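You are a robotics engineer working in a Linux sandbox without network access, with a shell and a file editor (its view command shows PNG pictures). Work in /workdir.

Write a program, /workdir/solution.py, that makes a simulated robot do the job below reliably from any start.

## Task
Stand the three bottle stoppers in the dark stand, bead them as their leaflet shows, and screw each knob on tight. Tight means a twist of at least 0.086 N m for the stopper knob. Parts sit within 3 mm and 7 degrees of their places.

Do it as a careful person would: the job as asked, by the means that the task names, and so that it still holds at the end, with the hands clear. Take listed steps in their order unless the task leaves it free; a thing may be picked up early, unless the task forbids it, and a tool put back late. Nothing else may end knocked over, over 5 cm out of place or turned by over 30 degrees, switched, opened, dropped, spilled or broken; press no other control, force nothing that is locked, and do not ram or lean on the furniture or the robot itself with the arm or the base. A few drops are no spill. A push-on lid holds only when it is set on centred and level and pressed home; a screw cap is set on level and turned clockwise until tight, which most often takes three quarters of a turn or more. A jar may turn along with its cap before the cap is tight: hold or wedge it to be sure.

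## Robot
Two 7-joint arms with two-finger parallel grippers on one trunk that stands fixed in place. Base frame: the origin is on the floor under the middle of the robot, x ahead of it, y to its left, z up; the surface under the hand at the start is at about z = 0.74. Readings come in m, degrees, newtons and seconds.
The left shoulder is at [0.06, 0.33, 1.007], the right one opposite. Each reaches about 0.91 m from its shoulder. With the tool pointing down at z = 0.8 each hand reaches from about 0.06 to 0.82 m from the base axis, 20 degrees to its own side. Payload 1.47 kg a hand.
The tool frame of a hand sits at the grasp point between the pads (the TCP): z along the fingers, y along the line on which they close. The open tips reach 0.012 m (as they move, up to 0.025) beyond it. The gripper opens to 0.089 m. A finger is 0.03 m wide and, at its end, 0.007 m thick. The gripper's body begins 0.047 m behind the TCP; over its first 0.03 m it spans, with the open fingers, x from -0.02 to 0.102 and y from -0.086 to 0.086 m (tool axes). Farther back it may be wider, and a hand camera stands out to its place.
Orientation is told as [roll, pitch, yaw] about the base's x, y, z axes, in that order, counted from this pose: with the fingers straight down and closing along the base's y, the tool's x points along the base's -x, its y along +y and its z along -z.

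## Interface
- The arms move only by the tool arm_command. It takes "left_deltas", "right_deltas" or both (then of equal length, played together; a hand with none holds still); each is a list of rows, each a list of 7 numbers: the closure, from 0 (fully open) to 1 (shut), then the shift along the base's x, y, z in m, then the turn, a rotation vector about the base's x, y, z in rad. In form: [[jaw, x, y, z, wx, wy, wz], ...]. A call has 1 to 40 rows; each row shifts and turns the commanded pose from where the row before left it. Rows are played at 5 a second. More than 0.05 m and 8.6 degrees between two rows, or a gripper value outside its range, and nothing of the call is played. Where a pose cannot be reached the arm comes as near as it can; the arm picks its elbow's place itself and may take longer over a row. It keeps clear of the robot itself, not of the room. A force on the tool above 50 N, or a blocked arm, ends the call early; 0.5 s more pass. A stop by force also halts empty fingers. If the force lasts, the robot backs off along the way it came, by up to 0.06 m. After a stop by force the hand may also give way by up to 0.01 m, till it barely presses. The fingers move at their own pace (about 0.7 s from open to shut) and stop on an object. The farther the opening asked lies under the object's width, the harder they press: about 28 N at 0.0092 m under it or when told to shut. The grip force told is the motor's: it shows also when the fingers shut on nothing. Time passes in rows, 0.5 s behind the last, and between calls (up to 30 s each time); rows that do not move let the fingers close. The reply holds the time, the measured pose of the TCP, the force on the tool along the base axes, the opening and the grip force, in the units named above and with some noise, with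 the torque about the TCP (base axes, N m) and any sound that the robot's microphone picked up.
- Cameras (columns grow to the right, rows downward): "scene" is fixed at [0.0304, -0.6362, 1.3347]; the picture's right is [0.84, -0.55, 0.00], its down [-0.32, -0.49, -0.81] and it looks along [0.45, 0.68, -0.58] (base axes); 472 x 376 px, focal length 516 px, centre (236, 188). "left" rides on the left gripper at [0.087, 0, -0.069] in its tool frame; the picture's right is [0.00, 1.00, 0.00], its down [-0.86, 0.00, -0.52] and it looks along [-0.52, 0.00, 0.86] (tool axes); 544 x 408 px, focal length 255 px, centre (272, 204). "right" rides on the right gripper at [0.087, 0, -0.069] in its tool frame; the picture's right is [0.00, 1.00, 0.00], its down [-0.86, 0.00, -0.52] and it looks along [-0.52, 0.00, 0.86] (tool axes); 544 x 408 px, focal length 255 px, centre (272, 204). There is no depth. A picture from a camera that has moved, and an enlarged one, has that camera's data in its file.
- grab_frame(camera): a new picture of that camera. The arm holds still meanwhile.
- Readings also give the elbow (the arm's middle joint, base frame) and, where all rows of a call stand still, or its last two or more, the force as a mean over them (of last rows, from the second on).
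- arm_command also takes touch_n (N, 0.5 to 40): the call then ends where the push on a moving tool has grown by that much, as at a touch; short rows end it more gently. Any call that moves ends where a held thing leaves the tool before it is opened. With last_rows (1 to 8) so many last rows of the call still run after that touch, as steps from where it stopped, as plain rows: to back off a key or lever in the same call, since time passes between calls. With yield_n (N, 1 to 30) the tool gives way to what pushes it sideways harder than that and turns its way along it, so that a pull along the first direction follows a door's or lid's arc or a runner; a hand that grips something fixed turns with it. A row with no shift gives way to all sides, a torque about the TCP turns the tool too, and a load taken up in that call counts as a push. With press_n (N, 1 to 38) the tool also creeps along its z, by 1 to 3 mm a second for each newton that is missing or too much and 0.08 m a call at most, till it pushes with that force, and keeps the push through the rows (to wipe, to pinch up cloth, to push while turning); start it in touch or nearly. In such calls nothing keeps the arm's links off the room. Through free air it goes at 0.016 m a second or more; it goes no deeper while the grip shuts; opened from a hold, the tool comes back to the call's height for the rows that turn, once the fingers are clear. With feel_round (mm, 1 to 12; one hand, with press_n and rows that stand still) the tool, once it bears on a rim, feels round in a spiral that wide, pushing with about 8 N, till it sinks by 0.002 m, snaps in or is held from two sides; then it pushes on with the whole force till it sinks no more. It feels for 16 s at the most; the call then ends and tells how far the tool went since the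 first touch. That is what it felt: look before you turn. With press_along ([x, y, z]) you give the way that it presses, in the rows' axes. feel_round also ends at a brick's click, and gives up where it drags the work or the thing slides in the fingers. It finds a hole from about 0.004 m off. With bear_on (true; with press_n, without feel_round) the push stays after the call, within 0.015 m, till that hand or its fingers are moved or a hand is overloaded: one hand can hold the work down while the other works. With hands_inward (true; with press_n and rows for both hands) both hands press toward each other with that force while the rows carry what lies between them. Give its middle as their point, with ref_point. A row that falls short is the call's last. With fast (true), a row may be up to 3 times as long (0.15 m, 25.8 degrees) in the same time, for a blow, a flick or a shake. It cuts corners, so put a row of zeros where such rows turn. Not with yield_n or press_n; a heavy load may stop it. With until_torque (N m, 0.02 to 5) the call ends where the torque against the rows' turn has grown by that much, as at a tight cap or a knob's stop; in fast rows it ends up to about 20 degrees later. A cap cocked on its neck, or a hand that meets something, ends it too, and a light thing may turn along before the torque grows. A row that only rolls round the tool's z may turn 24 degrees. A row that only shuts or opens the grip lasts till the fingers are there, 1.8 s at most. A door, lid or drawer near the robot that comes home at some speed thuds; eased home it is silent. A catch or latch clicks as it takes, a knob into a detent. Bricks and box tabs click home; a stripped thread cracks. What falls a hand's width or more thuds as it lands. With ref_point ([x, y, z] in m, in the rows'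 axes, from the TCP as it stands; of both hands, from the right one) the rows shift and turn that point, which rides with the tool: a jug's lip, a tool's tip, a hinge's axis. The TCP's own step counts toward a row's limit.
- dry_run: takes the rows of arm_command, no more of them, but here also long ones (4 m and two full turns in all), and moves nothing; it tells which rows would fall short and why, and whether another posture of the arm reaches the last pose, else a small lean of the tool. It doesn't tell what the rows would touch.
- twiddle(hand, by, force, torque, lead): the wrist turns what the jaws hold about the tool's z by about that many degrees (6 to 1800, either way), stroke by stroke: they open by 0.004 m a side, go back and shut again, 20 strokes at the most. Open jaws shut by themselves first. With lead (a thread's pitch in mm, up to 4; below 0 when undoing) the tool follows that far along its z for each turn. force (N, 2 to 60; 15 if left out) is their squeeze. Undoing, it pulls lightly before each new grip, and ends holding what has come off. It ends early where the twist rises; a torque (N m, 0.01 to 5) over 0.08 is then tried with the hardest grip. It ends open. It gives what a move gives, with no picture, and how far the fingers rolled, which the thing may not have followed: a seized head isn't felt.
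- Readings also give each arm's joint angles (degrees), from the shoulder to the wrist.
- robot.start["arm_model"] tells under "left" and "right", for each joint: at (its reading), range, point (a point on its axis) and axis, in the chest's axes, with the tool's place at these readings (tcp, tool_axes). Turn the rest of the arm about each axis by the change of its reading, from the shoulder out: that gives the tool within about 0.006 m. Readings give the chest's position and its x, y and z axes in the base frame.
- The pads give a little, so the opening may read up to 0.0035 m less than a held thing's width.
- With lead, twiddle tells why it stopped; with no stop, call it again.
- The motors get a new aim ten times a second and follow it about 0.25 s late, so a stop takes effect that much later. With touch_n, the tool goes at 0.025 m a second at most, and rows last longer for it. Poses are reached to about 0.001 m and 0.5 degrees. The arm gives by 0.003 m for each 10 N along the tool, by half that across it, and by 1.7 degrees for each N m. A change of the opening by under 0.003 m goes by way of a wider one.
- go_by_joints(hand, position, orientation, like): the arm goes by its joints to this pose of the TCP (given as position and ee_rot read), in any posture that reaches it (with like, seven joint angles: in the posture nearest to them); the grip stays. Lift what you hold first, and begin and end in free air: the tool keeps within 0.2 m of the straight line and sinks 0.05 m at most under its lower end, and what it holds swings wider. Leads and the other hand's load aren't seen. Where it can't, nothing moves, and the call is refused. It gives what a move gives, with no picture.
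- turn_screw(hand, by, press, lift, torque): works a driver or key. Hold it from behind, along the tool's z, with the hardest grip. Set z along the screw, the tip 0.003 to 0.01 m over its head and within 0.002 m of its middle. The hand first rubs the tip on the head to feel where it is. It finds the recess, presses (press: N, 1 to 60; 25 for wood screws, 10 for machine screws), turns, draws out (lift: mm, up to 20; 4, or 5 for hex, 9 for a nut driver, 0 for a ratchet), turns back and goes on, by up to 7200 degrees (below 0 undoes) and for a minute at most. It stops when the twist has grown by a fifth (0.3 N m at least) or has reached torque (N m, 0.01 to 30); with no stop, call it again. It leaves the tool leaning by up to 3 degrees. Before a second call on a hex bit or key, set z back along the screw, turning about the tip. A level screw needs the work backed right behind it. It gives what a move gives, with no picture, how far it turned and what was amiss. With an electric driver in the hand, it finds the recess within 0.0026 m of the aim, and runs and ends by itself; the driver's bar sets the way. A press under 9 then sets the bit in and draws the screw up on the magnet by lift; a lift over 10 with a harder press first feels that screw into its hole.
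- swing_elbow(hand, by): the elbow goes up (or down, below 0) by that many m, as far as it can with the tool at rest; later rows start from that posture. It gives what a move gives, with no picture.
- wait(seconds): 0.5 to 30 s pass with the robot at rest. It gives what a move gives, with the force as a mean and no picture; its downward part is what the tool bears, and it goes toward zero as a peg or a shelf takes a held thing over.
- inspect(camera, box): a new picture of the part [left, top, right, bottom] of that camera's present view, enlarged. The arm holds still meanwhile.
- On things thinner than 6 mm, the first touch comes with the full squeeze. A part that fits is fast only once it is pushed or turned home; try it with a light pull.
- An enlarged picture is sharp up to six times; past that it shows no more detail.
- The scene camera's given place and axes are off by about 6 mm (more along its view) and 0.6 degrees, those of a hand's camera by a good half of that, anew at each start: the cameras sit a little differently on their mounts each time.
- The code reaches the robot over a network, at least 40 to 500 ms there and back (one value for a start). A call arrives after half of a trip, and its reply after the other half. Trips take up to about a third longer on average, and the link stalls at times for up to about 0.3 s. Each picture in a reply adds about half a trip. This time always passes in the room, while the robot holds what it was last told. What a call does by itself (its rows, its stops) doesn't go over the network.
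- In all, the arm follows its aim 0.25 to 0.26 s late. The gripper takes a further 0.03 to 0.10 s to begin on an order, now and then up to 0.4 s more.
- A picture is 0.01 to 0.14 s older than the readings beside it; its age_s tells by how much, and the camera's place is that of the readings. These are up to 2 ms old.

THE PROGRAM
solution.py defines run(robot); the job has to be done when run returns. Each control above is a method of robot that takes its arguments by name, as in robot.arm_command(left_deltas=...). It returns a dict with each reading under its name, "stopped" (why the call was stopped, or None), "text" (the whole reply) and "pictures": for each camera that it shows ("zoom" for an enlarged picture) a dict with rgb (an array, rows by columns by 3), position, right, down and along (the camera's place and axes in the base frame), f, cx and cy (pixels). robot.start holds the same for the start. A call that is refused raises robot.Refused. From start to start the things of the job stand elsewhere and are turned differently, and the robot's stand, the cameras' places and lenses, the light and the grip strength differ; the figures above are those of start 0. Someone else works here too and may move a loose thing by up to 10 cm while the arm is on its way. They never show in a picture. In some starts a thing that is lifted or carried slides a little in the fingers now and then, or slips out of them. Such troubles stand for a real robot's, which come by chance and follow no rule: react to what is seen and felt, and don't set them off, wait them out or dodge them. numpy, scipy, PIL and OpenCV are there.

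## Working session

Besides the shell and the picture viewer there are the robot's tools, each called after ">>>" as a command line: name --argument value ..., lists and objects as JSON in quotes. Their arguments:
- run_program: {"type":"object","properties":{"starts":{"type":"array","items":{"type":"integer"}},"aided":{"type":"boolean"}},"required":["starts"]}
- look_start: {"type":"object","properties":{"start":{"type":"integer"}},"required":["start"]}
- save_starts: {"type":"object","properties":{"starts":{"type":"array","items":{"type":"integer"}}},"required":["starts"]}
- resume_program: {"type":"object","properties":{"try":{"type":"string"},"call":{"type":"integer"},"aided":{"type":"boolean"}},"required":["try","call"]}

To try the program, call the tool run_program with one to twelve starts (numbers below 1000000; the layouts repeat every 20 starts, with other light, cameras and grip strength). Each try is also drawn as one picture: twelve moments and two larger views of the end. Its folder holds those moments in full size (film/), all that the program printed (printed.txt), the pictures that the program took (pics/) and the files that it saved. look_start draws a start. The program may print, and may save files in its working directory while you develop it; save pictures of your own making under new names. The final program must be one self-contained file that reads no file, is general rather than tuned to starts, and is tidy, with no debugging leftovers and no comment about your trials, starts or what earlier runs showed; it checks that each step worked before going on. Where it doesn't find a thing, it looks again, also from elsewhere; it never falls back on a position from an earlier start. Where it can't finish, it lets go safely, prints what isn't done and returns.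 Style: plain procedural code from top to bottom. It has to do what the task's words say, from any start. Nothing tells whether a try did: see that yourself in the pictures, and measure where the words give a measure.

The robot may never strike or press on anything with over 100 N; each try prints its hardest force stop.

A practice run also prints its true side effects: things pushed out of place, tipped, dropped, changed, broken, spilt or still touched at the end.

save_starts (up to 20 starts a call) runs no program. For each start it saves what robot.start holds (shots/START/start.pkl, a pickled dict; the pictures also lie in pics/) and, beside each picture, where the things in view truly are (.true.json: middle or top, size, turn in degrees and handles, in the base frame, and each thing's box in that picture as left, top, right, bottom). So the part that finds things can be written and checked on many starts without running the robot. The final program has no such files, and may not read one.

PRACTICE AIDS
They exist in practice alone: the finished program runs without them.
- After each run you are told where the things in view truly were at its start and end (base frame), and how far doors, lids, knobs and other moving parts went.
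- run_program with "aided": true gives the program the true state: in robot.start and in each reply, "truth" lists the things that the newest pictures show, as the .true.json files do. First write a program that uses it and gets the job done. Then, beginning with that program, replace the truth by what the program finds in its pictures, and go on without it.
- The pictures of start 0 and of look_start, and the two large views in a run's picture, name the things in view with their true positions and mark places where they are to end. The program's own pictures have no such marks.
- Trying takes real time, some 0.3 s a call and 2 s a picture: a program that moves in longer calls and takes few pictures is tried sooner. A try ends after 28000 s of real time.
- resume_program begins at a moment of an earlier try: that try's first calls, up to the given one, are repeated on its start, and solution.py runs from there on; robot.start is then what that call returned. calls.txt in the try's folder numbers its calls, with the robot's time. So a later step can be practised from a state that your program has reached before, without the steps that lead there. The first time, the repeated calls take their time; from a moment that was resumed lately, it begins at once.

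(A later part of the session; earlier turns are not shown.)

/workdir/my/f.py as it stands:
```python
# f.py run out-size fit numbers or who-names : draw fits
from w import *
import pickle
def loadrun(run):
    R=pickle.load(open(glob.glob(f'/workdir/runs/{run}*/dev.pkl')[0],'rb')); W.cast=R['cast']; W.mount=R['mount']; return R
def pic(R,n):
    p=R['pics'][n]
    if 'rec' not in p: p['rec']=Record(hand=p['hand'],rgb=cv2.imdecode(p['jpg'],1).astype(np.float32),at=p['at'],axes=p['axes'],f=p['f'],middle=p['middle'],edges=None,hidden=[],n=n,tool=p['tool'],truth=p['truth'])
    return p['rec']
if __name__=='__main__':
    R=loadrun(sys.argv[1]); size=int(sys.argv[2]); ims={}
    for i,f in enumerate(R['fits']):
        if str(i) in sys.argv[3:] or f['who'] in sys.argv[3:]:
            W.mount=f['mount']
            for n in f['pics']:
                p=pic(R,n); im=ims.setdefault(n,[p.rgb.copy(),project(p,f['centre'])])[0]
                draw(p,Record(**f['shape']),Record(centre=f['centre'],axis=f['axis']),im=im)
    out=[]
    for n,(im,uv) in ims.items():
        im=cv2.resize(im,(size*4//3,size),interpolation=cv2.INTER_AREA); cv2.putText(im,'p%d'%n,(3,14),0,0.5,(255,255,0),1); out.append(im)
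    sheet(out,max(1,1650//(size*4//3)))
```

```bash
cd /workdir && for s in 163 164 165 173 177 178; do echo "#### $s"; grep -n -B7 -A1 '!!' runs/027_start$s/log.txt | cut -c1-230 | head -90; done
```

```text
#### 163
99- 669.5   stop find_tip {'touch_n': 3} row 16 (right hand) z 0.8901 F [-0.5, 0.0, 0.7]
100- 671.7   pressed z 0.8899
101- 673.1   fit#96 refit_held gold p68 0.57 moved [0.5 0.2 0. ] lean 5 err [-3.3 -0.4 -3.5]
102- 673.1   fit#97 find_tip rod p68 0.27 moved [0.1 0.2 0. ] lean 0 err [0.7 0.9 0. ]
103- 681.6   stop find_tip {'touch_n': 3} row 16 (right hand) z 0.8890 F [-0.4, 0.4, -0.1]
104- 683.9   pressed z 0.8885
105- 690.5   fit#98 check_on_rod gold p69 -0.06 moved [-3.   6.2  0. ] lean 0
106: 690.5 !!  gold bead on stopper 1 the gold is not where it should be ['check_on_rod', 'locate']
107- 722.6 survey stand [415.  -1.] 144 holder [615. -27.] wh0.80(653,267) wh0.71(595,188) kn0.61(655,-167) kn0.58(673,142) go0.58(509,184) re0.57(393,-57) wh0.56(547,18) go0.19(539,370)
108- 749.7   fit#100 rest_pose gold p79 0.80 moved [-0. -0. -0.] lean 0 err [ 1.5 -0.2  0.4]
109- 759.0   at fetch left [508. 184. 808.] yaw 239 pitch 0 cost 8.0 off [-0.5  0.1 -0.5] J [ 18  14   0 128   0  38  78]
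110- 759.9   fit#101 grip gold p80 -0.12 moved [3.4 0.7 0. ] lean 0
111: 759.9 !!  gold bead on stopper 1 the gold is not where it should be ['fetch', 'grip', 'locate']
112- 791.0 survey stand [414.  -1.] 145 holder [615. -27.] wh0.82(653,267) wh0.72(595,188) wh0.64(548,19) kn0.61(655,-167) go0.58(441,201) kn0.57(674,142) re0.48(393,-59) go0.17(415,40) go0.16(541,361)
--
155-1109.3   fit#141 find_tip rod p118 0.37 moved [-0.3 -0.7  0. ] lean 0 err [1.8 0.6 0. ]
156-1123.5   fit#142 check_on_rod white p119 0.56 moved [0.3 0.4 0. ] lean 0 err [ 1.1 -0.   0. ]
157-1123.5 == gold bead on stopper 3 MB 333 real 1526
158-1126.8   at look left [333.  10. 920.] yaw 200 pitch 0 cost 13.8 off [1.2 0.1 0.6] J [ 36  -6  14 132   2  54  68]
159-1128.9   fit#144 rest_pose gold p121 0.05 moved [-0.1  0.1  0.1] lean 87
160-1133.1   at look left [523.  69. 920.] yaw 195 pitch -15 cost 14.2 off [-0.9  0.1  1.2] J [22 23  3 93  9 75 38]
161-1134.6   fit#146 rest_pose gold p123 0.07 moved [-3.3 -1.9 -3.3] lean 45
162:1134.6 !!  gold bead on stopper 3 it is not where it was seen ['fetch']
163-1169.1 survey stand [414.   0.] 145 holder [615. -27.] wh0.69(595,188) kn0.60(656,-167) kn0.56(673,142) go0.15(541,361)
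164-1193.4   at look left [454. 361. 920.] yaw 180 pitch 0 cost 16.0 off [ 0.6  0.7 -0.6] J [ 10 -11 -14 137  -3  54  -2]
165-1195.5   at look left [592. 361. 920.] yaw 180 pitch 0 cost 14.0 off [0.7 0.7 0.6] J [  9  15 -14 106   4  59  -6]
166-1195.5   fit#148 rest_pose gold p133 0.23 moved [0.4 0.9 0.8] lean 57
167-1200.5   at look left [605. 453. 920.] yaw 235 pitch -15 cost 15.5 off [ 0.5 -0.2  0.8] J [ -1  31 -21  83  19  81  30]
168-1206.9   at look left [408. 268. 970.] yaw 35 pitch -15 cost 8.3 off [-0.7 -0.4 -1.3] J [  26  -31   -8  148  -20   55 -116]
169-1206.9   fit#150 rest_pose gold p135 0.14 moved [-1.  -0.3 -2.1] lean 31
170:1206.9 !!  gold bead on stopper 3 none was found ['fetch']
171-1244.1 survey stand [415.   0.] 144 holder [615. -27.] wh0.69(595,188) kn0.62(655,-167) kn0.60(674,142) wh0.23(346,392) go0.23(541,362) wh0.13(414,366)
172-1265.0   at look left [454. 362. 920.] yaw 179 pitch 0 cost 16.0 off [ 0.4 -0.5  2.9] J [ 10 -11 -14 136  -3  55  -2]
173-1267.3   at look left [560. 373. 920.] yaw 209 pitch -15 cost 20.5 off [-1.8  0.9 -0.2] J [  6  20 -16  98  11  77  17]
174-1267.3   fit#152 rest_pose gold p145 0.29 moved [ 0.1 -0.9  4.6] lean 30
175-1271.1   at look left [627. 434. 920.] yaw 219 pitch -15 cost 15.1 off [-1.5 -1.7 -0.7] J [ -1  36 -17  75  16  85  20]
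176-1277.3   at look left [408. 269. 970.] yaw 34 pitch -15 cost 10.4 off [-0.2 -0.1  0.5] J [  23  -31   -6  148  -19   55 -118]
177-1277.3   fit#154 rest_pose gold p147 0.14 moved [ 1.2 -2.1  0.3] lean 18
178:1277.3 !!  gold bead on stopper 3 none was found ['fetch']
179-1314.2 survey stand [413.   0.] 146 holder [616. -27.] wh0.69(595,188) kn0.63(655,-167) kn0.62(674,142) go0.33(541,369) go0.20(415,41) wh0.12(413,370)
--
185-1351.0   fit#158 rest_pose gold p159 0.14 moved [-0.1 -0.9  1.3] lean 11
186-1358.7   at look left [431. 127. 920.] yaw 79 pitch 0 cost 15.4 off [-0.5 -0.8  1.3] J [ 41  -6 -12 132  -1  54 -70]
187-1363.1   at look left [435.  48. 920.] yaw 199 pitch -15 cost 12.6 off [ 0.5 -0.6  0.9] J [ 40  10  -9 112  14  68  45]
188-1363.1   fit#160 rest_pose gold p161 0.10 moved [-1.6 -2.4  4.3] lean 88
189-1366.6   at look left [489.  60. 920.] yaw 194 pitch -30 cost 11.2 off [ 0.1 -1.2  1. ] J [ 34  29 -13  86  23  91  31]
190-1368.8   at look left [474.  90. 920.] yaw 219 pitch -30 cost 12.0 off [-0.2 -0.7  1.2] J [ 33  17 -17 105  30  79  45]
191-1368.8   fit#162 rest_pose gold p163 0.06 moved [ 1.5 -0.9  0.1] lean 65
192:1368.8 !!  gold bead on stopper 3 none was found ['fetch']
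193-1404.2 survey stand [414.  -1.] 148 holder [615. -27.] wh0.66(595,188) kn0.63(674,142) kn0.58(655,-166) go0.40(422,38) wh0.27(345,392) go0.18(542,356) wh0.14(395,-31)
--
197-1436.4   at look right [497.  25. 920.] yaw -190 pitch -30 cost 12.8 off [ 0.1 -0.  -1.2] J [  0  53  55  67 -16  95  59]
198-1436.4   fit#166 rest_pose gold p175 0.05 moved [ 3.  -2.   0.4] lean 68
199-1449.6   at look left [455. 356. 920.] yaw 180 pitch 0 cost 16.0 off [ 1.6  0.6 -0.5] J [ 10 -11 -13 136  -3  54  -1]
200-1451.8   at look left [586. 331. 920.] yaw 149 pitch 0 cost 13.3 off [ 2.4 -0.6 -2.1] J [ 11  14 -12 108   3  58 -32]
201-1451.8   fit#168 rest_pose gold p177 0.23 moved [-2.   2.9 -6.3] lean 20
202-1458.0   at look left [445. 275. 970.] yaw 40 pitch -30 cost 20.1 off [ 0.9 -1.3 -0.8] J [ 23 -26  -3 148 -37  48 -98]
203-1459.6   fit#170 rest_pose gold p179 0.14 moved [ 0.7  1.8 -1.8] lean 32
204:1459.6 !!  gold bead on stopper 3 none was found ['fetch']
205-1459.6 == letting go MB 358 real 1999
#### 164
30- 247.8   fit#41 refit_held whole p26 0.11 moved [-0.5  1.9 -1.3] lean 2 err [-1.4  1.5 -1.7]
31- 256.5   stop sink_stopper {'touch_n': 4} row 9 (left hand):  z 0.8512 F [1.0, 0.6, -0.3]
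32- 262.1   fit#42 find_stopper stopper p27 0.18 moved [-1.  -1.7  0. ] lean 0 err [0.  1.6 0. ]
33- 262.1 == gold bead on stopper 1 MB 326 real 455
34- 269.9   fit#44 rest_pose gold p29 0.82 moved [0. 0. 0.] lean 0 err [-1.   1.2 -0.5]
35- 280.4   at fetch left [415. 219. 808.] yaw 149 pitch 0 cost 8.0 off [-2.4 -0.6 -1.5] J [ 18  -2   0 149   0  32 -12]
36- 281.3   fit#45 grip gold p30 -0.11 moved [-2.3 -0.7  0. ] lean 0
37: 281.3 !!  gold bead on stopper 1 the gold is not where it should be ['fetch', 'grip', 'locate']
38- 316.1 survey stand [379.  31.] 91 holder [497.  66.] go0.68(478,218) gr0.66(306,28) wh0.63(465,-123) bl0.63(524,-93) kn0.63(585,149) wh0.57(220,-103) wh0.56(506,200) or0.55(567,-210) kn0.54(293,-21) wh0.52(434,183) go0.50(256,
--
72- 550.7   fit#73 rest_pose orange p60 0.51 moved [0. 0. 0.] lean 2 err [-0.3  0.8  0.1]
73- 559.1   at fetch right [ 568. -210.  803.] yaw -79 pitch 0 cost 5.7 off [-2.9 -1.7 -0.4] J [ -4  24  18 116 -11  42 -79]
74- 560.1   fit#74 grip orange p61 0.44 moved [-0.7 -0.7  0. ] lean 0 err [-1.   0.1  0. ]
75- 579.3   at over_rod right [377.  33. 917.] yaw -40 pitch 0 cost 0.1 off [-1.8 -0.8  1.3] J [ 12   6  38 119  -5  56 -87]
76- 579.3   fit#75 refit_held orange p62 0.31 moved [ 0.  -1.2  0. ] lean 0 err [-0.9 -1.   0.3]
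77- 579.3   fit#76 find_tip rod p62 0.19 moved [-0.1 -2.   0. ] lean 0 err [-0.1  0.1  0. ]
78- 596.4   fit#77 check_on_rod orange p63 0.19 moved [-1.   0.9  0. ] lean 0 err [-2.2  1.   0. ]
79: 596.4 !!  orange bead on stopper 2 the orange is not where it should be ['check_on_rod', 'locate']
80- 632.0 survey stand [380.  32.] 91 holder [496.  65.] kn0.61(584,148) wh0.59(220,-103) kn0.58(508,200) kn0.54(292,-22) wh0.49(434,183) go0.44(256,247) go0.42(413,-102) re0.41(233,-65) go0.35(256,35) wh0.34(245,443)
81: 632.0 !!  orange bead on stopper 2 none was found ['fetch']
82- 679.3 survey stand [380.  31.] 91 holder [497.  66.] kn0.61(586,149) wh0.59(221,-103) kn0.56(292,-21) wh0.55(506,200) wh0.51(434,183) go0.42(256,247) go0.42(256,34) re0.39(233,-65) wh0.34(245,443) go0.34(412,-102)
83: 679.3 !!  orange bead on stopper 2 none was found ['fetch']
84- 728.4 survey stand [380.  31.] 91 holder [497.  66.] kn0.63(585,149) wh0.59(220,-104) go0.56(412,-102) wh0.56(434,183) kn0.56(508,201) kn0.55(293,-20) go0.44(256,247) re0.43(233,-66) go0.38(256,34) wh0.34(244,443)
85: 728.4 !!  orange bead on stopper 2 none was found ['fetch']
86- 778.6 survey stand [383.  33.] 90 holder [496.  66.] go0.65(255,247) wh0.65(220,-104) kn0.64(585,149) kn0.57(293,-22) go0.55(412,-101) kn0.51(508,199) wh0.50(433,183) re0.41(234,-65) wh0.33(245,443) go0.24(256,33)
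87: 778.6 !!  orange bead on stopper 2 none was found ['fetch']
88- 778.6 == letting go MB 344 real 1110
#### 165
111- 896.4   fit#110 rest_pose knob p76 0.36 moved [-1.1 -0.1 -3.7] lean 175 err [ 2.5  1.9 -2.9]
112- 914.5   at fetch left [633.  54. 799.] yaw 20 pitch 0 cost 7.4 off [-0.9  1.4  0.6] J [   5   46   28   84  -24   56 -121]
113- 915.8   fit#111 grip white p77 0.55 moved [-0.3 -0.1  0. ] lean 0 err [1.5 1.7 0. ]
114- 938.4   at over_rod left [458.   1. 912.] yaw 9 pitch 0 cost 0.0 off [-2.9 -0.7 -0.5] J [   2   15   41  112  -12   57 -122]
115- 938.4   fit#112 refit_held white p78 0.53 moved [-0.3  1.2  0. ] lean 1 err [1.  1.3 0.5]
116- 938.4   fit#113 find_tip rod p78 0.37 moved [-0.4  0.4  0. ] lean 0 err [1.8 1.2 0. ]
117- 957.0   fit#114 check_on_rod white p79 0.09 moved [-1.9  0.5  0. ] lean 0 err [-0.1  1.7  0. ]
118: 957.0 !!  white bead on stopper 1 the white is not where it should be ['check_on_rod', 'locate']
119-1001.4 survey stand [460. -57.] 88 holder [573. -66.] kn0.63(333,-302) kn0.62(283,-104) kn0.61(314,151) go0.58(316,26) wh0.31(297,343) go0.15(492,307)
--
128-1101.5   at look left [210. 343. 920.] yaw 179 pitch 0 cost 16.0 off [0.9 1.7 0.1] J [  2 -77  -6 173  -6  84   2]
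129-1104.9   at look left [347. 343. 920.] yaw 179 pitch 0 cost 13.0 off [ 1.7 -2.6  0.2] J [  6 -34  -8 155  -5  59   2]
130-1104.9   fit#132 rest_pose white p97 0.13 moved [ 0.1 -0.1 -0.4] lean 80
131-1104.9   fit#134 rest_pose knob p97 0.14 moved [-0.   0.8  0. ] lean 40
132-1113.0   at look left [455. 371. 970.] yaw 189 pitch -15 cost 11.5 off [-0.2 -0.3  0.9] J [  5  -2 -11 116   0  80   4]
133-1118.4   fit#136 rest_pose white p99 0.09 moved [0.8 0.4 0.1] lean 63
134-1118.4   fit#138 rest_pose knob p99 0.12 moved [ 2.3  3.5 -0.8] lean 18
135:1118.4 !!  white bead on stopper 1 none was found ['fetch']
136-1170.2 survey stand [459. -56.] 87 holder [573. -66.] kn0.65(332,-303) kn0.62(283,-103) kn0.61(314,151) go0.40(316,25) wh0.31(297,344)
--
147-1276.6   at look left [347. 344. 920.] yaw 179 pitch 0 cost 15.2 off [ 1.1  0.4 -0.1] J [  2 -34  -5 156  -3  59   0]
148-1276.6   fit#156 rest_pose white p117 0.12 moved [-0.2  0.1 -0.3] lean 83
149-1276.6   fit#158 rest_pose knob p117 0.20 moved [ 0.  -0.  -0.1] lean 29
150-1287.2   at look left [230. 489. 970.] yaw 294 pitch -15 cost 10.4 off [0.9 0.3 1.3] J [-39 -45 -14 152   4  78  66]
151-1294.0   at look left [420. 241. 970.] yaw 139 pitch -15 cost 9.6 off [ 2.   1.2 -0.8] J [ 10  -8   7 123  -5  78 -21]
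152-1294.0   fit#160 rest_pose white p119 0.07 moved [0. 0. 0.] lean 32
153-1294.0   fit#162 rest_pose knob p119 0.14 moved [-0.  -0.   0.1] lean 23
154:1294.0 !!  white bead on stopper 1 none was found ['fetch']
155-1344.4 survey stand [460. -57.] 86 holder [573. -66.] kn0.69(333,-302) kn0.65(283,-103) kn0.62(314,151) go0.43(316,26) wh0.31(297,344) go0.18(493,308) kn0.12(220,-199)
--
171-1460.4   fit#184 rest_pose white p139 0.07 moved [0.1 0.3 1.6] lean 71
172-1460.4   fit#186 rest_pose knob p139 0.12 moved [ 0.5 -0.2 -0. ] lean 14
173-1483.9   at look right [ 200. -165.  920.] yaw -239 pitch 30 cost 9.0 off [ 0.7  0.4 -0.5] J [ -5 -87  65 154  37  92  76]
174-1488.8   fit#188 rest_pose white p141 0.00 moved [0.1 2.2 0.4] lean 89
175-1488.8   fit#190 rest_pose knob p141 0.07 moved [ 0.8  3.9 -1.4] lean 93
176-1505.9   fit#192 rest_pose white p143 -0.01 moved [-0.1  1.1  1.1] lean 76
177-1505.9   fit#194 rest_pose knob p143 0.03 moved [-1.  -0.1 -0.1] lean 72
178:1505.9 !!  white bead on stopper 1 none was found ['fetch']
179-1555.0 survey stand [461. -55.] 86 holder [572. -66.] kn0.69(332,-303) kn0.64(283,-104) kn0.60(314,151) go0.45(316,24) wh0.32(297,344) go0.22(497,308) kn0.12(224,-235)
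--
195-1669.6   fit#218 rest_pose knob p163 0.13 moved [ 2.7  1.8 -0. ] lean 14
196-1693.0   fit#220 rest_pose white p165 0.05 moved [-0.4  0.2  0.5] lean 64
197-1693.0   fit#222 rest_pose knob p165 0.04 moved [ 0.  -0.   0.1] lean 59
198-1701.5   at look right [ 268. -239.  920.] yaw -185 pitch -45 cost 12.8 off [-0.2  0.5 -0.2] J [ 16  -6  -4 136  11  94  13]
199-1706.3   at look right [ 230. -308.  920.] yaw -265 pitch -30 cost 8.2 off [ 0.5  0.1 -0.5] J [-16 -57 -12 169  17  82  59]
200-1706.3   fit#224 rest_pose white p167 -0.01 moved [2.9 2.4 3.9] lean 40
201-1706.3   fit#226 rest_pose knob p167 -0.02 moved [0.  0.1 1.1] lean 56
202:1706.3 !!  white bead on stopper 1 none was found ['fetch']
203-1706.3 == letting go MB 347 real 2187
#### 173
30- 258.7   fit#42 refit_held whole p26 0.07 moved [-1.  -1.3 -0.7] lean 1 err [-1.2 -1.1 -0.8]
31- 270.4   stop sink_stopper {'touch_n': 4} row 9 (left hand):  z 0.8516 F [-0.2, 1.0, 0.7]
32- 276.4   fit#43 find_stopper stopper p27 0.18 moved [-0.   0.6  0. ] lean 0 err [-0.5 -1.6  0. ]
33- 276.4 == gold bead on stopper 1 MB 321 real 474
34- 289.9   fit#45 rest_pose gold p29 0.80 moved [ 0. -0. -0.] lean 0 err [-0.2 -0.6 -0.6]
35- 299.6   at fetch right [ 578. -237.  799.] yaw -170 pitch 0 cost 8.0 off [-0.1  1.  -0.5] J [  0  24  10 115  -6  41   5]
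36- 300.6   fit#46 grip gold p30 -0.14 moved [-4.6  5.9  0. ] lean 0
37: 300.6 !!  gold bead on stopper 1 the gold is not where it should be ['fetch', 'grip', 'locate']
38- 338.7 survey stand [490.  33.] 96 holder [650.  79.] wh0.79(649,252) wh0.79(625,293) gr0.78(645,-122) go0.77(607,-198) wh0.77(325,123) kn0.70(640,-211) go0.69(587,135) bl0.66(367,-18) kn0.58(426,-23) go0.57(573,216) kn0.55(562
--
135-1066.8   at hold_head left [478. 138. 843.] yaw 280 pitch -55 cost 0.0 off [-1.4  0.   1.2] J [  4   9   2 140  82  52  39]
136-1082.4   stop hold_head {'touch_n': 1.5} row 10 (left hand): z 0.8184 F [0.7, 0.0, -0.2]
137-1090.4   at over_rod right [487.  90. 911.] yaw 0 pitch 0 cost 0.0 off [-0.5  0.5  1.3] J [  32   28   16   89   -8   64 -130]
138-1090.4   fit#125 refit_held knob p98 0.34 moved [-1.3 -0.8  0. ] lean 0 err [-0.4 -1.   0.3]
139-1090.4   fit#126 find_tip rod p98 0.40 moved [-0.9  0.3  0. ] lean 0 err [-0.5 -1.3  0. ]
140-1098.5   stop find_tip {'touch_n': 3} row 14 (right hand) z 0.8901 F [-0.1, -0.6, 1.3]
141-1101.0   pressed z 0.8901
142:1111.1 !!  knob on stopper 1 the thread did not catch ['start_thread']
143-1162.2 survey stand [489.  36.] 95 holder [651.  80.] kn0.60(426,-23) kn0.55(561,78) wh0.35(344,440) go0.29(537,421)
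--
209-1448.5   fit#162 find_tip rod p125 0.34 moved [ 8.1 -1.7  0. ] lean 0 err [-0.4 -0.9  0. ]
210-1456.3   stop find_tip {'touch_n': 3} row 12 (right hand) z 0.9015 F [0.7, -0.2, 1.1]
211-1458.7   pressed z 0.9015
212-1460.2   fit#163 refit_held knob p126 0.17 moved [-1.4  0.3  0. ] lean 6
213-1460.2   fit#164 find_tip rod p126 0.33 moved [0.3 0.2 0. ] lean 0 err [-0.1 -0.7  0. ]
214-1468.8   stop find_tip {'touch_n': 3} row 10 (right hand) z 0.9020 F [-0.2, -0.9, 0.0]
215-1471.3   pressed z 0.9017
216:1472.8 !!  knob on stopper 1 it does not go onto the rod ['start_thread', 'find_tip']
217-1520.8 survey stand [493.  34.] 94 holder [650.  79.] kn0.56(561,78) wh0.35(344,440) go0.32(538,419)
--
285-1809.9   fit#200 find_tip rod p153 0.28 moved [0.1 0.1 0. ] lean 0 err [ 0.2 -0.9  0. ]
286-1819.0   stop find_tip {'touch_n': 3} row 12 (right hand) z 0.9013 F [0.0, 0.2, 0.2]
287-1821.5   pressed z 0.9013
288-1823.0   fit#201 refit_held knob p154 0.04 moved [ 7.7 -1.4  0. ] lean 6
289-1823.0   fit#202 find_tip rod p154 0.26 moved [0.3 0.1 0. ] lean 0 err [ 0.5 -0.8  0. ]
290-1831.7   stop find_tip {'touch_n': 3} row 11 (right hand) z 0.9023 F [0.7, -0.5, 0.4]
291-1834.2   pressed z 0.9019
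292:1835.7 !!  knob on stopper 1 it does not go onto the rod ['start_thread', 'find_tip']
293-1884.9 survey stand [491.  34.] 95 holder [650.  79.] kn0.56(561,78) wh0.35(344,440) go0.24(536,423)
--
361-2180.6   fit#238 find_tip rod p181 0.26 moved [ 0.2 -0.   0. ] lean 0 err [ 1.1 -0.4  0. ]
362-2187.9   stop find_tip {'touch_n': 3} row 10 (right hand) z 0.9020 F [-0.2, -0.1, 0.4]
363-2190.4   pressed z 0.9020
364-2191.9   fit#239 refit_held knob p182 0.05 moved [ 3.7 -1.8  0. ] lean 6
365-2191.9   fit#240 find_tip rod p182 0.26 moved [-0.3 -0.2  0. ] lean 0 err [ 0.8 -0.6  0. ]
366-2200.9   stop find_tip {'touch_n': 3} row 12 (right hand) z 0.9020 F [0.6, -0.4, 1.0]
367-2203.3   pressed z 0.9020
368:2204.8 !!  knob on stopper 1 it does not go onto the rod ['start_thread', 'find_tip']
369-2204.8 == letting go MB 353 real 4534
#### 177
105- 656.5   fit#101 find_tip rod p71 0.27 moved [-0.4  1.1  0. ] lean 0 err [0.4 0.2 0. ]
106- 669.9   fit#102 check_on_rod red p72 0.54 moved [ 0.1 -0.8  0. ] lean 0 err [0.5 0.5 0. ]
107- 669.9 == white bead on stopper 1 MB 330 real 930
108- 675.7   fit#104 rest_pose white p74 0.84 moved [ 0. -0.  0.] lean 0 err [ 0.8 -0.3  0.6]
109- 675.7   fit#106 rest_pose knob p74 0.40 moved [ 0.   0.  -0.1] lean 170 err [ 1.7  0.7 -1.1]
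110- 692.2   at fetch right [382. -59. 799.] yaw -19 pitch 0 cost 8.4 off [0.3 1.3 0.9] J [   1   10   39  138  -11   34 -112]
111- 693.1   fit#107 grip white p75 -0.07 moved [-6.7 -7.7  0. ] lean 0
112: 693.1 !!  white bead on stopper 1 the white is not where it should be ['fetch', 'grip', 'locate']
113- 727.1 survey stand [458. -28.] 91 holder [600.  -1.] go0.71(565,114) wh0.70(400,24) kn0.66(490,283) wh0.63(599,193) kn0.48(438,-256) wh0.34(297,392) go0.13(497,355)
#### 178
21- 226.1   fit#38 refit_held whole p22 0.12 moved [-0.7 -1.2 -0.1] lean 1 err [ 0.8 -1.1  0.3]
22- 238.5   stop sink_stopper {'touch_n': 4} row 9 (left hand):  z 0.8512 F [-0.7, -0.1, -0.2]
23- 244.7   fit#39 find_stopper stopper p23 0.22 moved [-0.5  0.2  0. ] lean 0 err [ 2.2 -1.4  0. ]
24- 244.7 == standing stopper 3 MB 319 real 419
25- 248.1   fit#40 find_stopper stopper p24 0.25 moved [-0.8 -1.   0. ] lean 0 err [ 1.9 -1.5  0. ]
26- 252.5   at draw_stopper left [599.  52. 907.] yaw 179 pitch 0 cost 0.0 off [-0.4  0.2  0.1] J [24 29  4 88 -2 63 29]
27- 252.5   fit#41 grip stopper p25 0.22 moved [-0.1 -0.2  0. ] lean 0 err [ 1.8 -1.7  0. ]
28: 271.3 !!  standing stopper 3 it slipped out of the fingers ['draw_stopper', 'grip', 'shift', 'play', 'play']
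29- 311.6 survey stand [503.  91.] 82 holder [605. 103.] go0.89(368,292) wh0.85(315,235) wh0.83(343,123) go0.77(335,380) kn0.77(530,235) go0.73(322,10) go0.73(367,-181) gr0.72(652,-123) wh0.70(672,213) kn0.65(581,395) wh0.64(628,-
--
35- 370.3   fit#45 refit_held whole p36 0.14 moved [ 2.3 -1.1  1.5] lean 2 err [ 1.6 -1.9  0.7]
36- 382.0   stop sink_stopper {'touch_n': 4} row 7 (left hand):  z 0.8525 F [-0.1, -0.3, 0.7]
37- 388.1   fit#46 find_stopper stopper p37 0.21 moved [0.3 0.5 0. ] lean 0 err [ 2.1 -1.6  0. ]
38- 388.1 == gold bead on stopper 1 MB 319 real 579
39- 396.8   fit#48 rest_pose gold p39 0.80 moved [-0.  0.  0.] lean 0 err [ 1.4 -1.1  0.6]
40- 405.6   at fetch left [368. 293. 799.] yaw 89 pitch 0 cost 8.0 off [ 0.8  0.3 -0.4] J [ -8 -11  16 161   6  30 -88]
41- 406.7   fit#49 grip gold p40 -0.12 moved [-2.6 -5.2  0. ] lean 0
42: 406.7 !!  gold bead on stopper 1 the gold is not where it should be ['fetch', 'grip', 'locate']
43- 447.7 survey stand [503.  91.] 80 holder [606. 103.] go0.85(364,240) wh0.84(315,235) wh0.81(343,123) wh0.76(672,213) go0.75(335,380) kn0.74(530,235) go0.72(367,-181) kn0.71(581,395) gr0.70(652,-123) go0.66(322,11) re0.66(334,6
```

```bash
cd /workdir && sed -n 84,106p runs/027_start163/log.txt | cut -c1-200; cd my && python f.py 027_start163 330 90 91 92 93 94 95 96 97 98 && cp a.png a163.png; python f.py 027_start164 400 75 76 77 && cp a.png a164.png;  python f.py 027_start165 400 112 113 114 && cp a.png a165.png; ls
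```

```text
 603.6   at over_rod right [461. -32. 912.] yaw -160 pitch 0 cost 0.0 off [ 1.6  0.1 -0.9] J [-17  16  57 115 -16  57  28]
 603.6   fit#86 refit_held gold p61 0.78 moved [-0.1 -0.   0. ] lean 0 err [0.3 0.7 0.1]
 603.6   fit#87 find_tip rod p61 0.25 moved [-0.1 -0.2  0. ] lean 0 err [0.7 0.4 0. ]
 619.1   fit#88 check_on_rod gold p62 0.71 moved [ 0.1 -0.5  0. ] lean 0 err [0.8 0.9 0. ]
 619.1 == gold bead on stopper 1 MB 323 real 857
 625.6   fit#90 rest_pose gold p64 0.87 moved [-0. -0. -0.] lean 0 err [ 0.8  0.5 -0.6]
 632.8   at fetch right [ 416. -273.  799.] yaw -160 pitch 0 cost 8.0 off [ 1.2 -1.1 -0.3] J [-39  -2  48 151   4  31 -14]
 633.7   fit#91 grip gold p65 0.96 moved [-0.1  0.2  0. ] lean 0 err [0.7 0.8 0. ]
 651.4   at over_rod right [365.  32. 912.] yaw -160 pitch 0 cost 0.0 off [ 1.1  0.7 -0. ] J [-57 -17 102 121  20  57  15]
 651.4   fit#92 refit_held gold p66 0.56 moved [-4.1 -1.5  0. ] lean 2 err [-3.5 -1.4 -4. ]
 651.4   fit#93 find_tip rod p66 0.24 moved [-1.2  0.4  0. ] lean 0 err [0.3 0.8 0. ]
 657.2   stop find_tip {'touch_n': 3} row 14 (right hand) z 0.8905 F [0.8, 0.2, 0.3]
 659.5   pressed z 0.8902
 660.9   fit#94 refit_held gold p67 0.57 moved [-0.2  0.3  0. ] lean 5 err [-3.6 -0.5 -3.6]
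 660.9   fit#95 find_tip rod p67 0.27 moved [ 0.2 -0.   0. ] lean 0 err [0.6 0.7 0. ]
 669.5   stop find_tip {'touch_n': 3} row 16 (right hand) z 0.8901 F [-0.5, 0.0, 0.7]
 671.7   pressed z 0.8899
 673.1   fit#96 refit_held gold p68 0.57 moved [0.5 0.2 0. ] lean 5 err [-3.3 -0.4 -3.5]
 673.1   fit#97 find_tip rod p68 0.27 moved [0.1 0.2 0. ] lean 0 err [0.7 0.9 0. ]
 681.6   stop find_tip {'touch_n': 3} row 16 (right hand) z 0.8890 F [-0.4, 0.4, -0.1]
 683.9   pressed z 0.8885
 690.5   fit#98 check_on_rod gold p69 -0.06 moved [-3.   6.2  0. ] lean 0
 690.5 !!  gold bead on stopper 1 the gold is not where it should be ['check_on_rod', 'locate']
a.png
a163.png
a164.png
a165.png
b.png
c1.py
c2.py
c3.py
c4.py
d.py
dev.py
e.py
e1.py
ed.py
f.py
g.py
h.py
h2.py
k2.py
k3.py
k5.py
k6.py
k7.py
k8.py
k9.py
kin.py
lay.py
lib0.py
m_left_0.png
m_left_1.png
m_left_2.png
m_right_0.png
m_right_1.png
m_right_2.png
m_scene_0.png
m_scene_1.png
m_scene_2.png
mont.py
mount20.npy
mount21.npy
mount23.npy
mount42.npy
mount43.npy
mount47.npy
mount48.npy
mount49.npy
mount57.npy
p1.py
p2.py
q1.py
q2.py
q3.py
q4.py
s1.py
s10.py
s2.py
s3.py
s4.py
s5.py
s6.py
s7.py
s8.py
s9.py
sheet.py
stack.py
t1.py
t2.py
tr.py
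w.py
x1.py
x2.py
x3.py
```

View /workdir/my/a163.png

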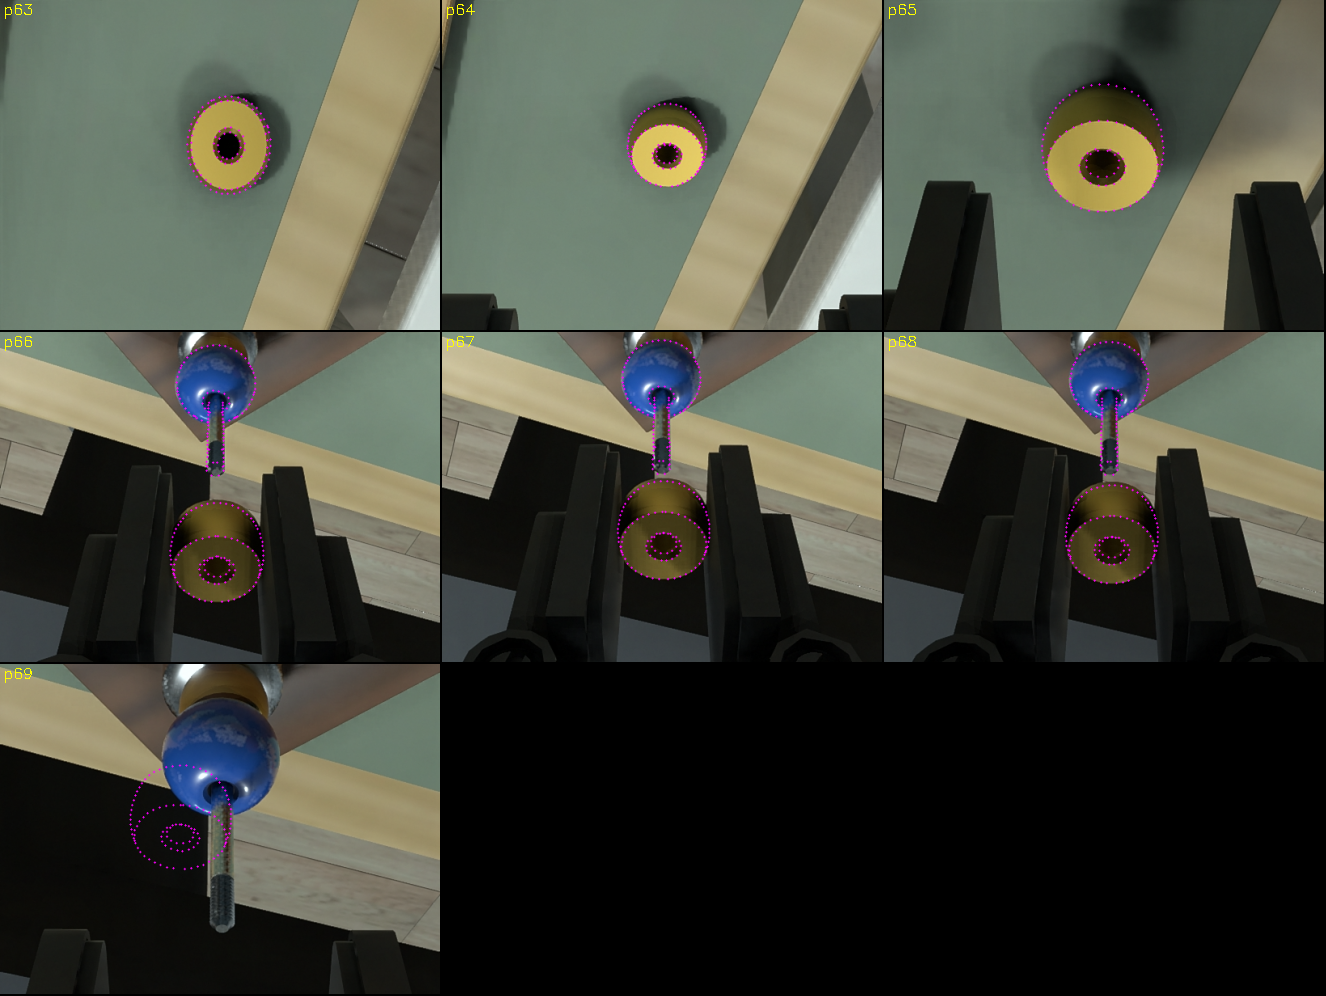

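View /workdir/my/a164.png

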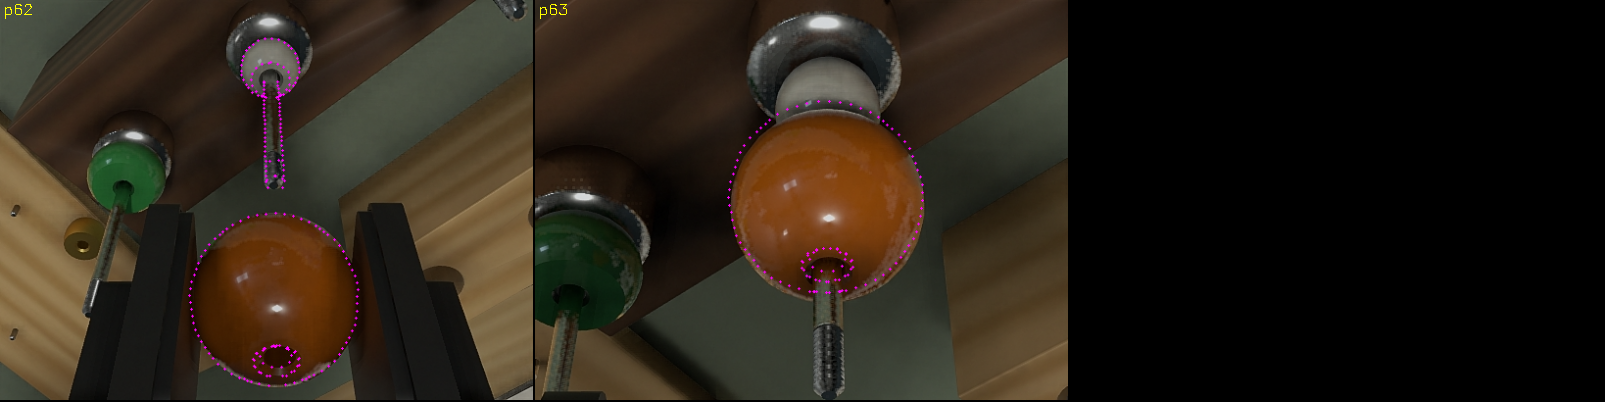

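View /workdir/my/a165.png

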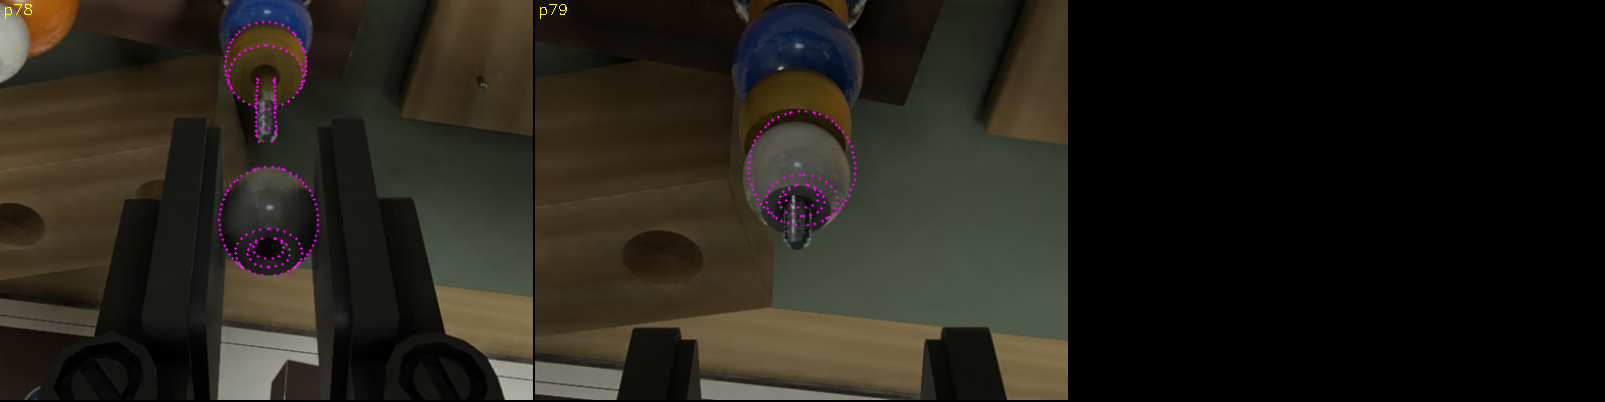

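```bash
cd /workdir && sed -n 143,175p runs/027_start173/log.txt | cut -c1-200; echo; grep -h 'slipped' runs/0[12]*/log.txt | cut -c1-200; echo; python - <<'E'
import glob,re,numpy as np
for f in sorted(glob.glob('/workdir/runs/02[2-9]*/log.txt')):
    prev=None
    for l in open(f):
        m=re.search(r'fit#\d+ (\w+) (\w+) p\d+ (\S+) moved \[(.*?)\] lean (\d+)(?: err \[(.*?)\])?',l)
        if not m: continue
        who,name,sc,mv,le,err=m.groups()
        mv=np.array(mv.split(),float); err=np.array(err.split(),float) if err else None
        if who=='grip': prev=err
        if who=='refit_held' and prev is not None:
            if np.linalg.norm(mv)>2.5 or (err is not None and abs(err[2])>1.6): print(f.split('/')[-2],name,sc,'moved',mv,'lean',le,'err',err,'grip err',prev)
            prev=None
E
```

```text
1162.2 survey stand [489.  36.] 95 holder [651.  80.] kn0.60(426,-23) kn0.55(561,78) wh0.35(344,440) go0.29(537,421)
1196.6   fit#128 rest_pose white p108 0.20 moved [-0. -0. -0.] lean 69
1196.6   fit#130 rest_pose knob p108 0.41 moved [ 0.  0. -0.] lean 2
1216.2   at fetch right [428. -23. 798.] yaw -29 pitch 0 cost 11.5 off [-2.2 -0.4  1.3] J [  12   18   28  126  -14   38 -100]
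1217.3   fit#131 grip knob p109 0.47 moved [-0.1 -0.3  0. ] lean 0
1247.0   fit#132 find_stopper rod p110 0.12 moved [ 1.  -3.8  0. ] lean 0 err [-0.7 -4.   0. ]
1254.0   at hold_head left [502. 136. 843.] yaw 250 pitch -55 cost 1.2 off [-0.3 -1.8  0.2] J [ 16  27 -15 114  59  78  37]
1270.1   stop hold_head {'touch_n': 1.5} row 12 (left hand): z 0.8182 F [0.2, -1.4, 1.3]
1277.9   at over_rod right [485.  90. 911.] yaw -10 pitch 0 cost 1.0 off [-0.7  0.1  0.2] J [  32   28   16   89   -8   64 -120]
1277.9   fit#133 refit_held knob p111 0.37 moved [-0.8 -0.6  0. ] lean 0
1277.9   fit#134 find_tip rod p111 0.32 moved [1.3 2.5 0. ] lean 0 err [ 0.6 -1.5  0. ]
1286.1   stop find_tip {'touch_n': 3} row 7 (right hand): z 0.9014 F [0.3, -0.4, 1.0]
1288.6   pressed z 0.9014
1290.1   fit#135 refit_held knob p112 0.07 moved [ 4.1 -0.6  0. ] lean 6
1290.1   fit#136 find_tip rod p112 0.21 moved [-7.2  2.3  0. ] lean 0 err [-7.6  0.8  0. ]
1295.2   stop find_tip {'touch_n': 3} row 11 (right hand) z 0.9014 F [0.2, -0.5, 0.9]
1297.6   pressed z 0.9014
1299.1   fit#137 refit_held knob p113 0.05 moved [ 5.3 -2.4  0. ] lean 2
1299.1   fit#138 find_tip rod p113 0.32 moved [ 8.1 -1.8  0. ] lean 0 err [ 0.5 -1.   0. ]
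1308.2   stop find_tip {'touch_n': 3} row 12 (right hand) z 0.9016 F [-0.3, 0.5, 0.4]
1310.6   pressed z 0.9016
1312.1   fit#139 refit_held knob p114 0.05 moved [ 6.4 -1.6  0. ] lean 5
1312.1   fit#140 find_tip rod p114 0.20 moved [-7.8  1.4  0. ] lean 0 err [-7.3  0.4  0. ]
1321.1   stop find_tip {'touch_n': 3} row 12 (right hand) z 0.9014 F [0.5, 0.4, 0.5]
1323.5   pressed z 0.9012
1325.0   fit#141 refit_held knob p115 0.05 moved [ 6.1 -1.4  0. ] lean 2
1325.0   fit#142 find_tip rod p115 0.31 moved [ 7.2 -1.7  0. ] lean 0 err [-0.1 -1.2  0. ]
1331.5   stop find_tip {'touch_n': 3} row 12 (right hand) z 0.9013 F [-0.3, 0.4, 0.2]
1334.0   pressed z 0.9016
1335.4   fit#143 refit_held knob p116 0.08 moved [ 4.5 -1.   0. ] lean 6
1335.4   fit#144 find_tip rod p116 0.21 moved [-7.8  1.9  0. ] lean 0 err [-7.9  0.7  0. ]
1341.7   stop find_tip {'touch_n': 3} row 11 (right hand) z 0.9016 F [0.4, -0.1, 0.2]
1344.1   pressed z 0.9015

 700.7 !!  gold bead on stopper 1 it slipped out of the fingers ['fetch', 'grip', 'shift', 'play', 'play']
 271.3 !!  standing stopper 3 it slipped out of the fingers ['draw_stopper', 'grip', 'shift', 'play', 'play']

022_start120 orange 0.17 moved [-1.4 -0.1 -1.3] lean 0 err [-1.  -0.3 -2. ] grip err [0.4 0.5 0. ]
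022_start137 whole 0.11 moved [-1.1 -1.9 -1.3] lean 1 err [-1.8 -1.7 -1.1] grip err [-0.9 -1.9  0. ]
022_start137 whole 0.14 moved [-1.7 -1.6 -0.9] lean 4 err [-1.4 -1.1 -0.3] grip err [-1.1 -2.1  0. ]
022_start137 whole 0.12 moved [-0.7 -0.3 -1.3] lean 2 err [-0.8 -0.5 -2.1] grip err [-0.5 -0.8  0. ]
023_start140 white 0.46 moved [-0.5  1.6  1.9] lean 0 err [-0.1 -0.2  1.5] grip err [-0.3  1.5  0. ]
024_start142 whole 0.09 moved [-1.5  0.9 -3.1] lean 2 err [-1.7  1.2 -3. ] grip err [-1.2  0.2  0. ]
024_start142 whole 0.12 moved [-1.4  0.4 -2.4] lean 2 err [-1.8  1.1 -2.4] grip err [-1.7  0.   0. ]
024_start142 knob 0.31 moved [-2.5  0.6  0. ] lean 0 err [-1.9 -0.7  0.1] grip err [-1.1  0.1  0. ]
024_start143 whole 0.12 moved [-1.2  0.7 -2.3] lean 4 err [-1.5  0.3 -2.4] grip err [-1.   0.2  0. ]
024_start146 orange 0.17 moved [ 0.4 -2.9  0. ] lean 3 err [ 0.4 -2.8 -0.5] grip err [-0.3 -0.1  0. ]
024_start152 white 0.53 moved [-1.5  1.   0. ] lean 1 err [-2.6  0.9 -1.9] grip err [-0.8  0.7  0. ]
024_start152 red 0.63 moved [-2.5  0.9  0. ] lean 1 err [-3.   0.5 -2.3] grip err [-1.6  1.   0. ]
024_start152 knob 0.25 moved [-1.2  2.4  0. ] lean 2 err [-0.3  1.2  0.4] grip err [-0.7  0.4  0. ]
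024_start157 white 0.16 moved [3.4 0.1 0. ] lean 2 err [ 3.9  0.6 -2.1] grip err [ 0.3 -0.8  0. ]
024_start158 white 0.44 moved [2.8 0.  0. ] lean 2 err [ 2.  -0.2 -2. ] grip err [-1.1 -1.3  0. ]
027_start163 gold 0.56 moved [-4.1 -1.5  0. ] lean 2 err [-3.5 -1.4 -4. ] grip err [0.7 0.8 0. ]
027_start164 whole 0.10 moved [-0.6  1.4 -1.7] lean 1 err [-1.3  2.  -1.9] grip err [-0.9  1.5  0. ]
027_start164 whole 0.09 moved [-1.3  2.  -1.3] lean 2 err [-0.9  1.6 -1. ] grip err [-0.1  1.6  0. ]
027_start164 whole 0.11 moved [-0.5  1.9 -1.3] lean 2 err [-1.4  1.5 -1.7] grip err [-0.3  1.4  0. ]
027_start173 gold 0.78 moved [-2.5 -0.8  0. ] lean 0 err [-1.2 -0.8 -0.4] grip err [-0.8 -1.6  0. ]
027_start174 whole 0.10 moved [-0.9  2.3 -0.8] lean 2 err [-1.1  2.1 -1.2] grip err [-0.1  1.2  0. ]
027_start177 knob 0.27 moved [ 1.1 -1.2  0. ] lean 0 err [ 1.2 -1.6 -1.7] grip err [ 1.2 -0.4  0. ]
027_start178 whole 0.14 moved [ 2.3 -1.1  1.5] lean 2 err [ 1.6 -1.9  0.7] grip err [ 1.9 -0.6  0. ]
027_start178 gold 0.81 moved [-1.8 -1.1  0. ] lean 0 err [-0.5 -1.  -2. ] grip err [ 1.4 -0.6  0. ]
027_start178 white 0.16 moved [ 2.2 -2.2  0. ] lean 3 err [ 2.7 -1.9 -0.1] grip err [ 1.2 -1.   0. ]
```

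```bash
cd /workdir && cat my/k5.py | head -30; python my/k5.py 027_start178 2>&1 | cut -c1-220 | tail -40; cat runs/027_start178/printed.txt
```

```text
import sys,re,glob
for f in sorted(glob.glob(f'/workdir/runs/{sys.argv[1]}*/log.txt')):
    print(f.split('/')[3]); on=False; o=''
    for l in open(f):
        if '== knob' in l: on=True; print(o); o=l.split('==')[1].split('MB')[0]
        if not on: continue
        m=re.search(r'moved \[(.*?)\] lean (\d+)(?: err \[(.*?)\])?',l); f2=lambda s:','.join(s.split()[:2])
        if 'grip knob' in l: o+=' grip'+(' e'+f2(m[3]) if m[3] else '')
        if 'at hold_head' in l: o+=' hold '+' '.join(re.search(r'(\w+) \[.*yaw (\S+) pitch (\S+)',l).groups())
        if 'at over_rod' in l: o+=' | yaw'+re.search(r'yaw (\S+)',l)[1]
        if 'refit_held knob' in l: o+=' R%s(%s'%(l.split()[5],f2(m[1]))+(' e'+f2(m[3]) if m[3] else '')+')'
        if 'find_tip rod' in l and m[3]: o+=' rod e'+f2(m[3])
        if 'stop find_tip' in l: o+=' z'+re.search(r'z 0.8(\d+)',l)[1]
        if 'stop turn_knob' in l: o+=' [%s r%s T%s]'%(re.search(r": ([\d.]+)}",l)[1],re.search(r'row (\d+)',l)[1],','.join(re.search(r'T (\S+) (\S+) open \S+ (\S+) grip (\S+)',l).groups()))
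        if 'find_knob' in l and m: o+=' K'+m[1].split()[2]
        if '!!' in l: o+=' !!'+l.split('!!')[1][20:45]
    print(o)
027_start178

 knob on stopper 1  grip hold right -9 -55 | yaw289 R0.32(1.1,0.8) rod e1.4,-0.1 z900 K2.3 [0.065 r12 T-0.01,0.03,0.0251,28.4] [0.13 r6 T-0.03,0.04,0.0251,28.4] [0.13 r3 T-0.03,0.02,0.0251,27.8] K-1.2
 knob on stopper 2  grip hold right 0 -65 | yaw289 R0.25(1.8,-2.5) rod e1.5,-0.3 z903 K2. [0.065 r12 T-0.03,0.04,0.0248,27.9] [0.13 r7 T-0.06,0.09,0.0248,27.3] [0.13 r3 T-0.08,0.1,0.0248,28.4] K-1.6
 knob on stopper 3  grip e0.8,-0.7 hold right -275 -55 | yaw279 R0.28(1.1,-0.6 e1.3,-1.3) rod e1.8,-0.5 z912 K1.6 [0.065 r12 T-0.05,0.03,0.0248,28.2] [0.13 r6 T-0.07,0.06,0.0248,28.0] [0.13 r3 T-0.05,0.07,0.0248,28.1] K-
standing stopper 3: it slipped out of the fingers
gold bead on stopper 1: the gold is not where it should be
time 1941.0 calls 1022 real 3781 MB 319
```

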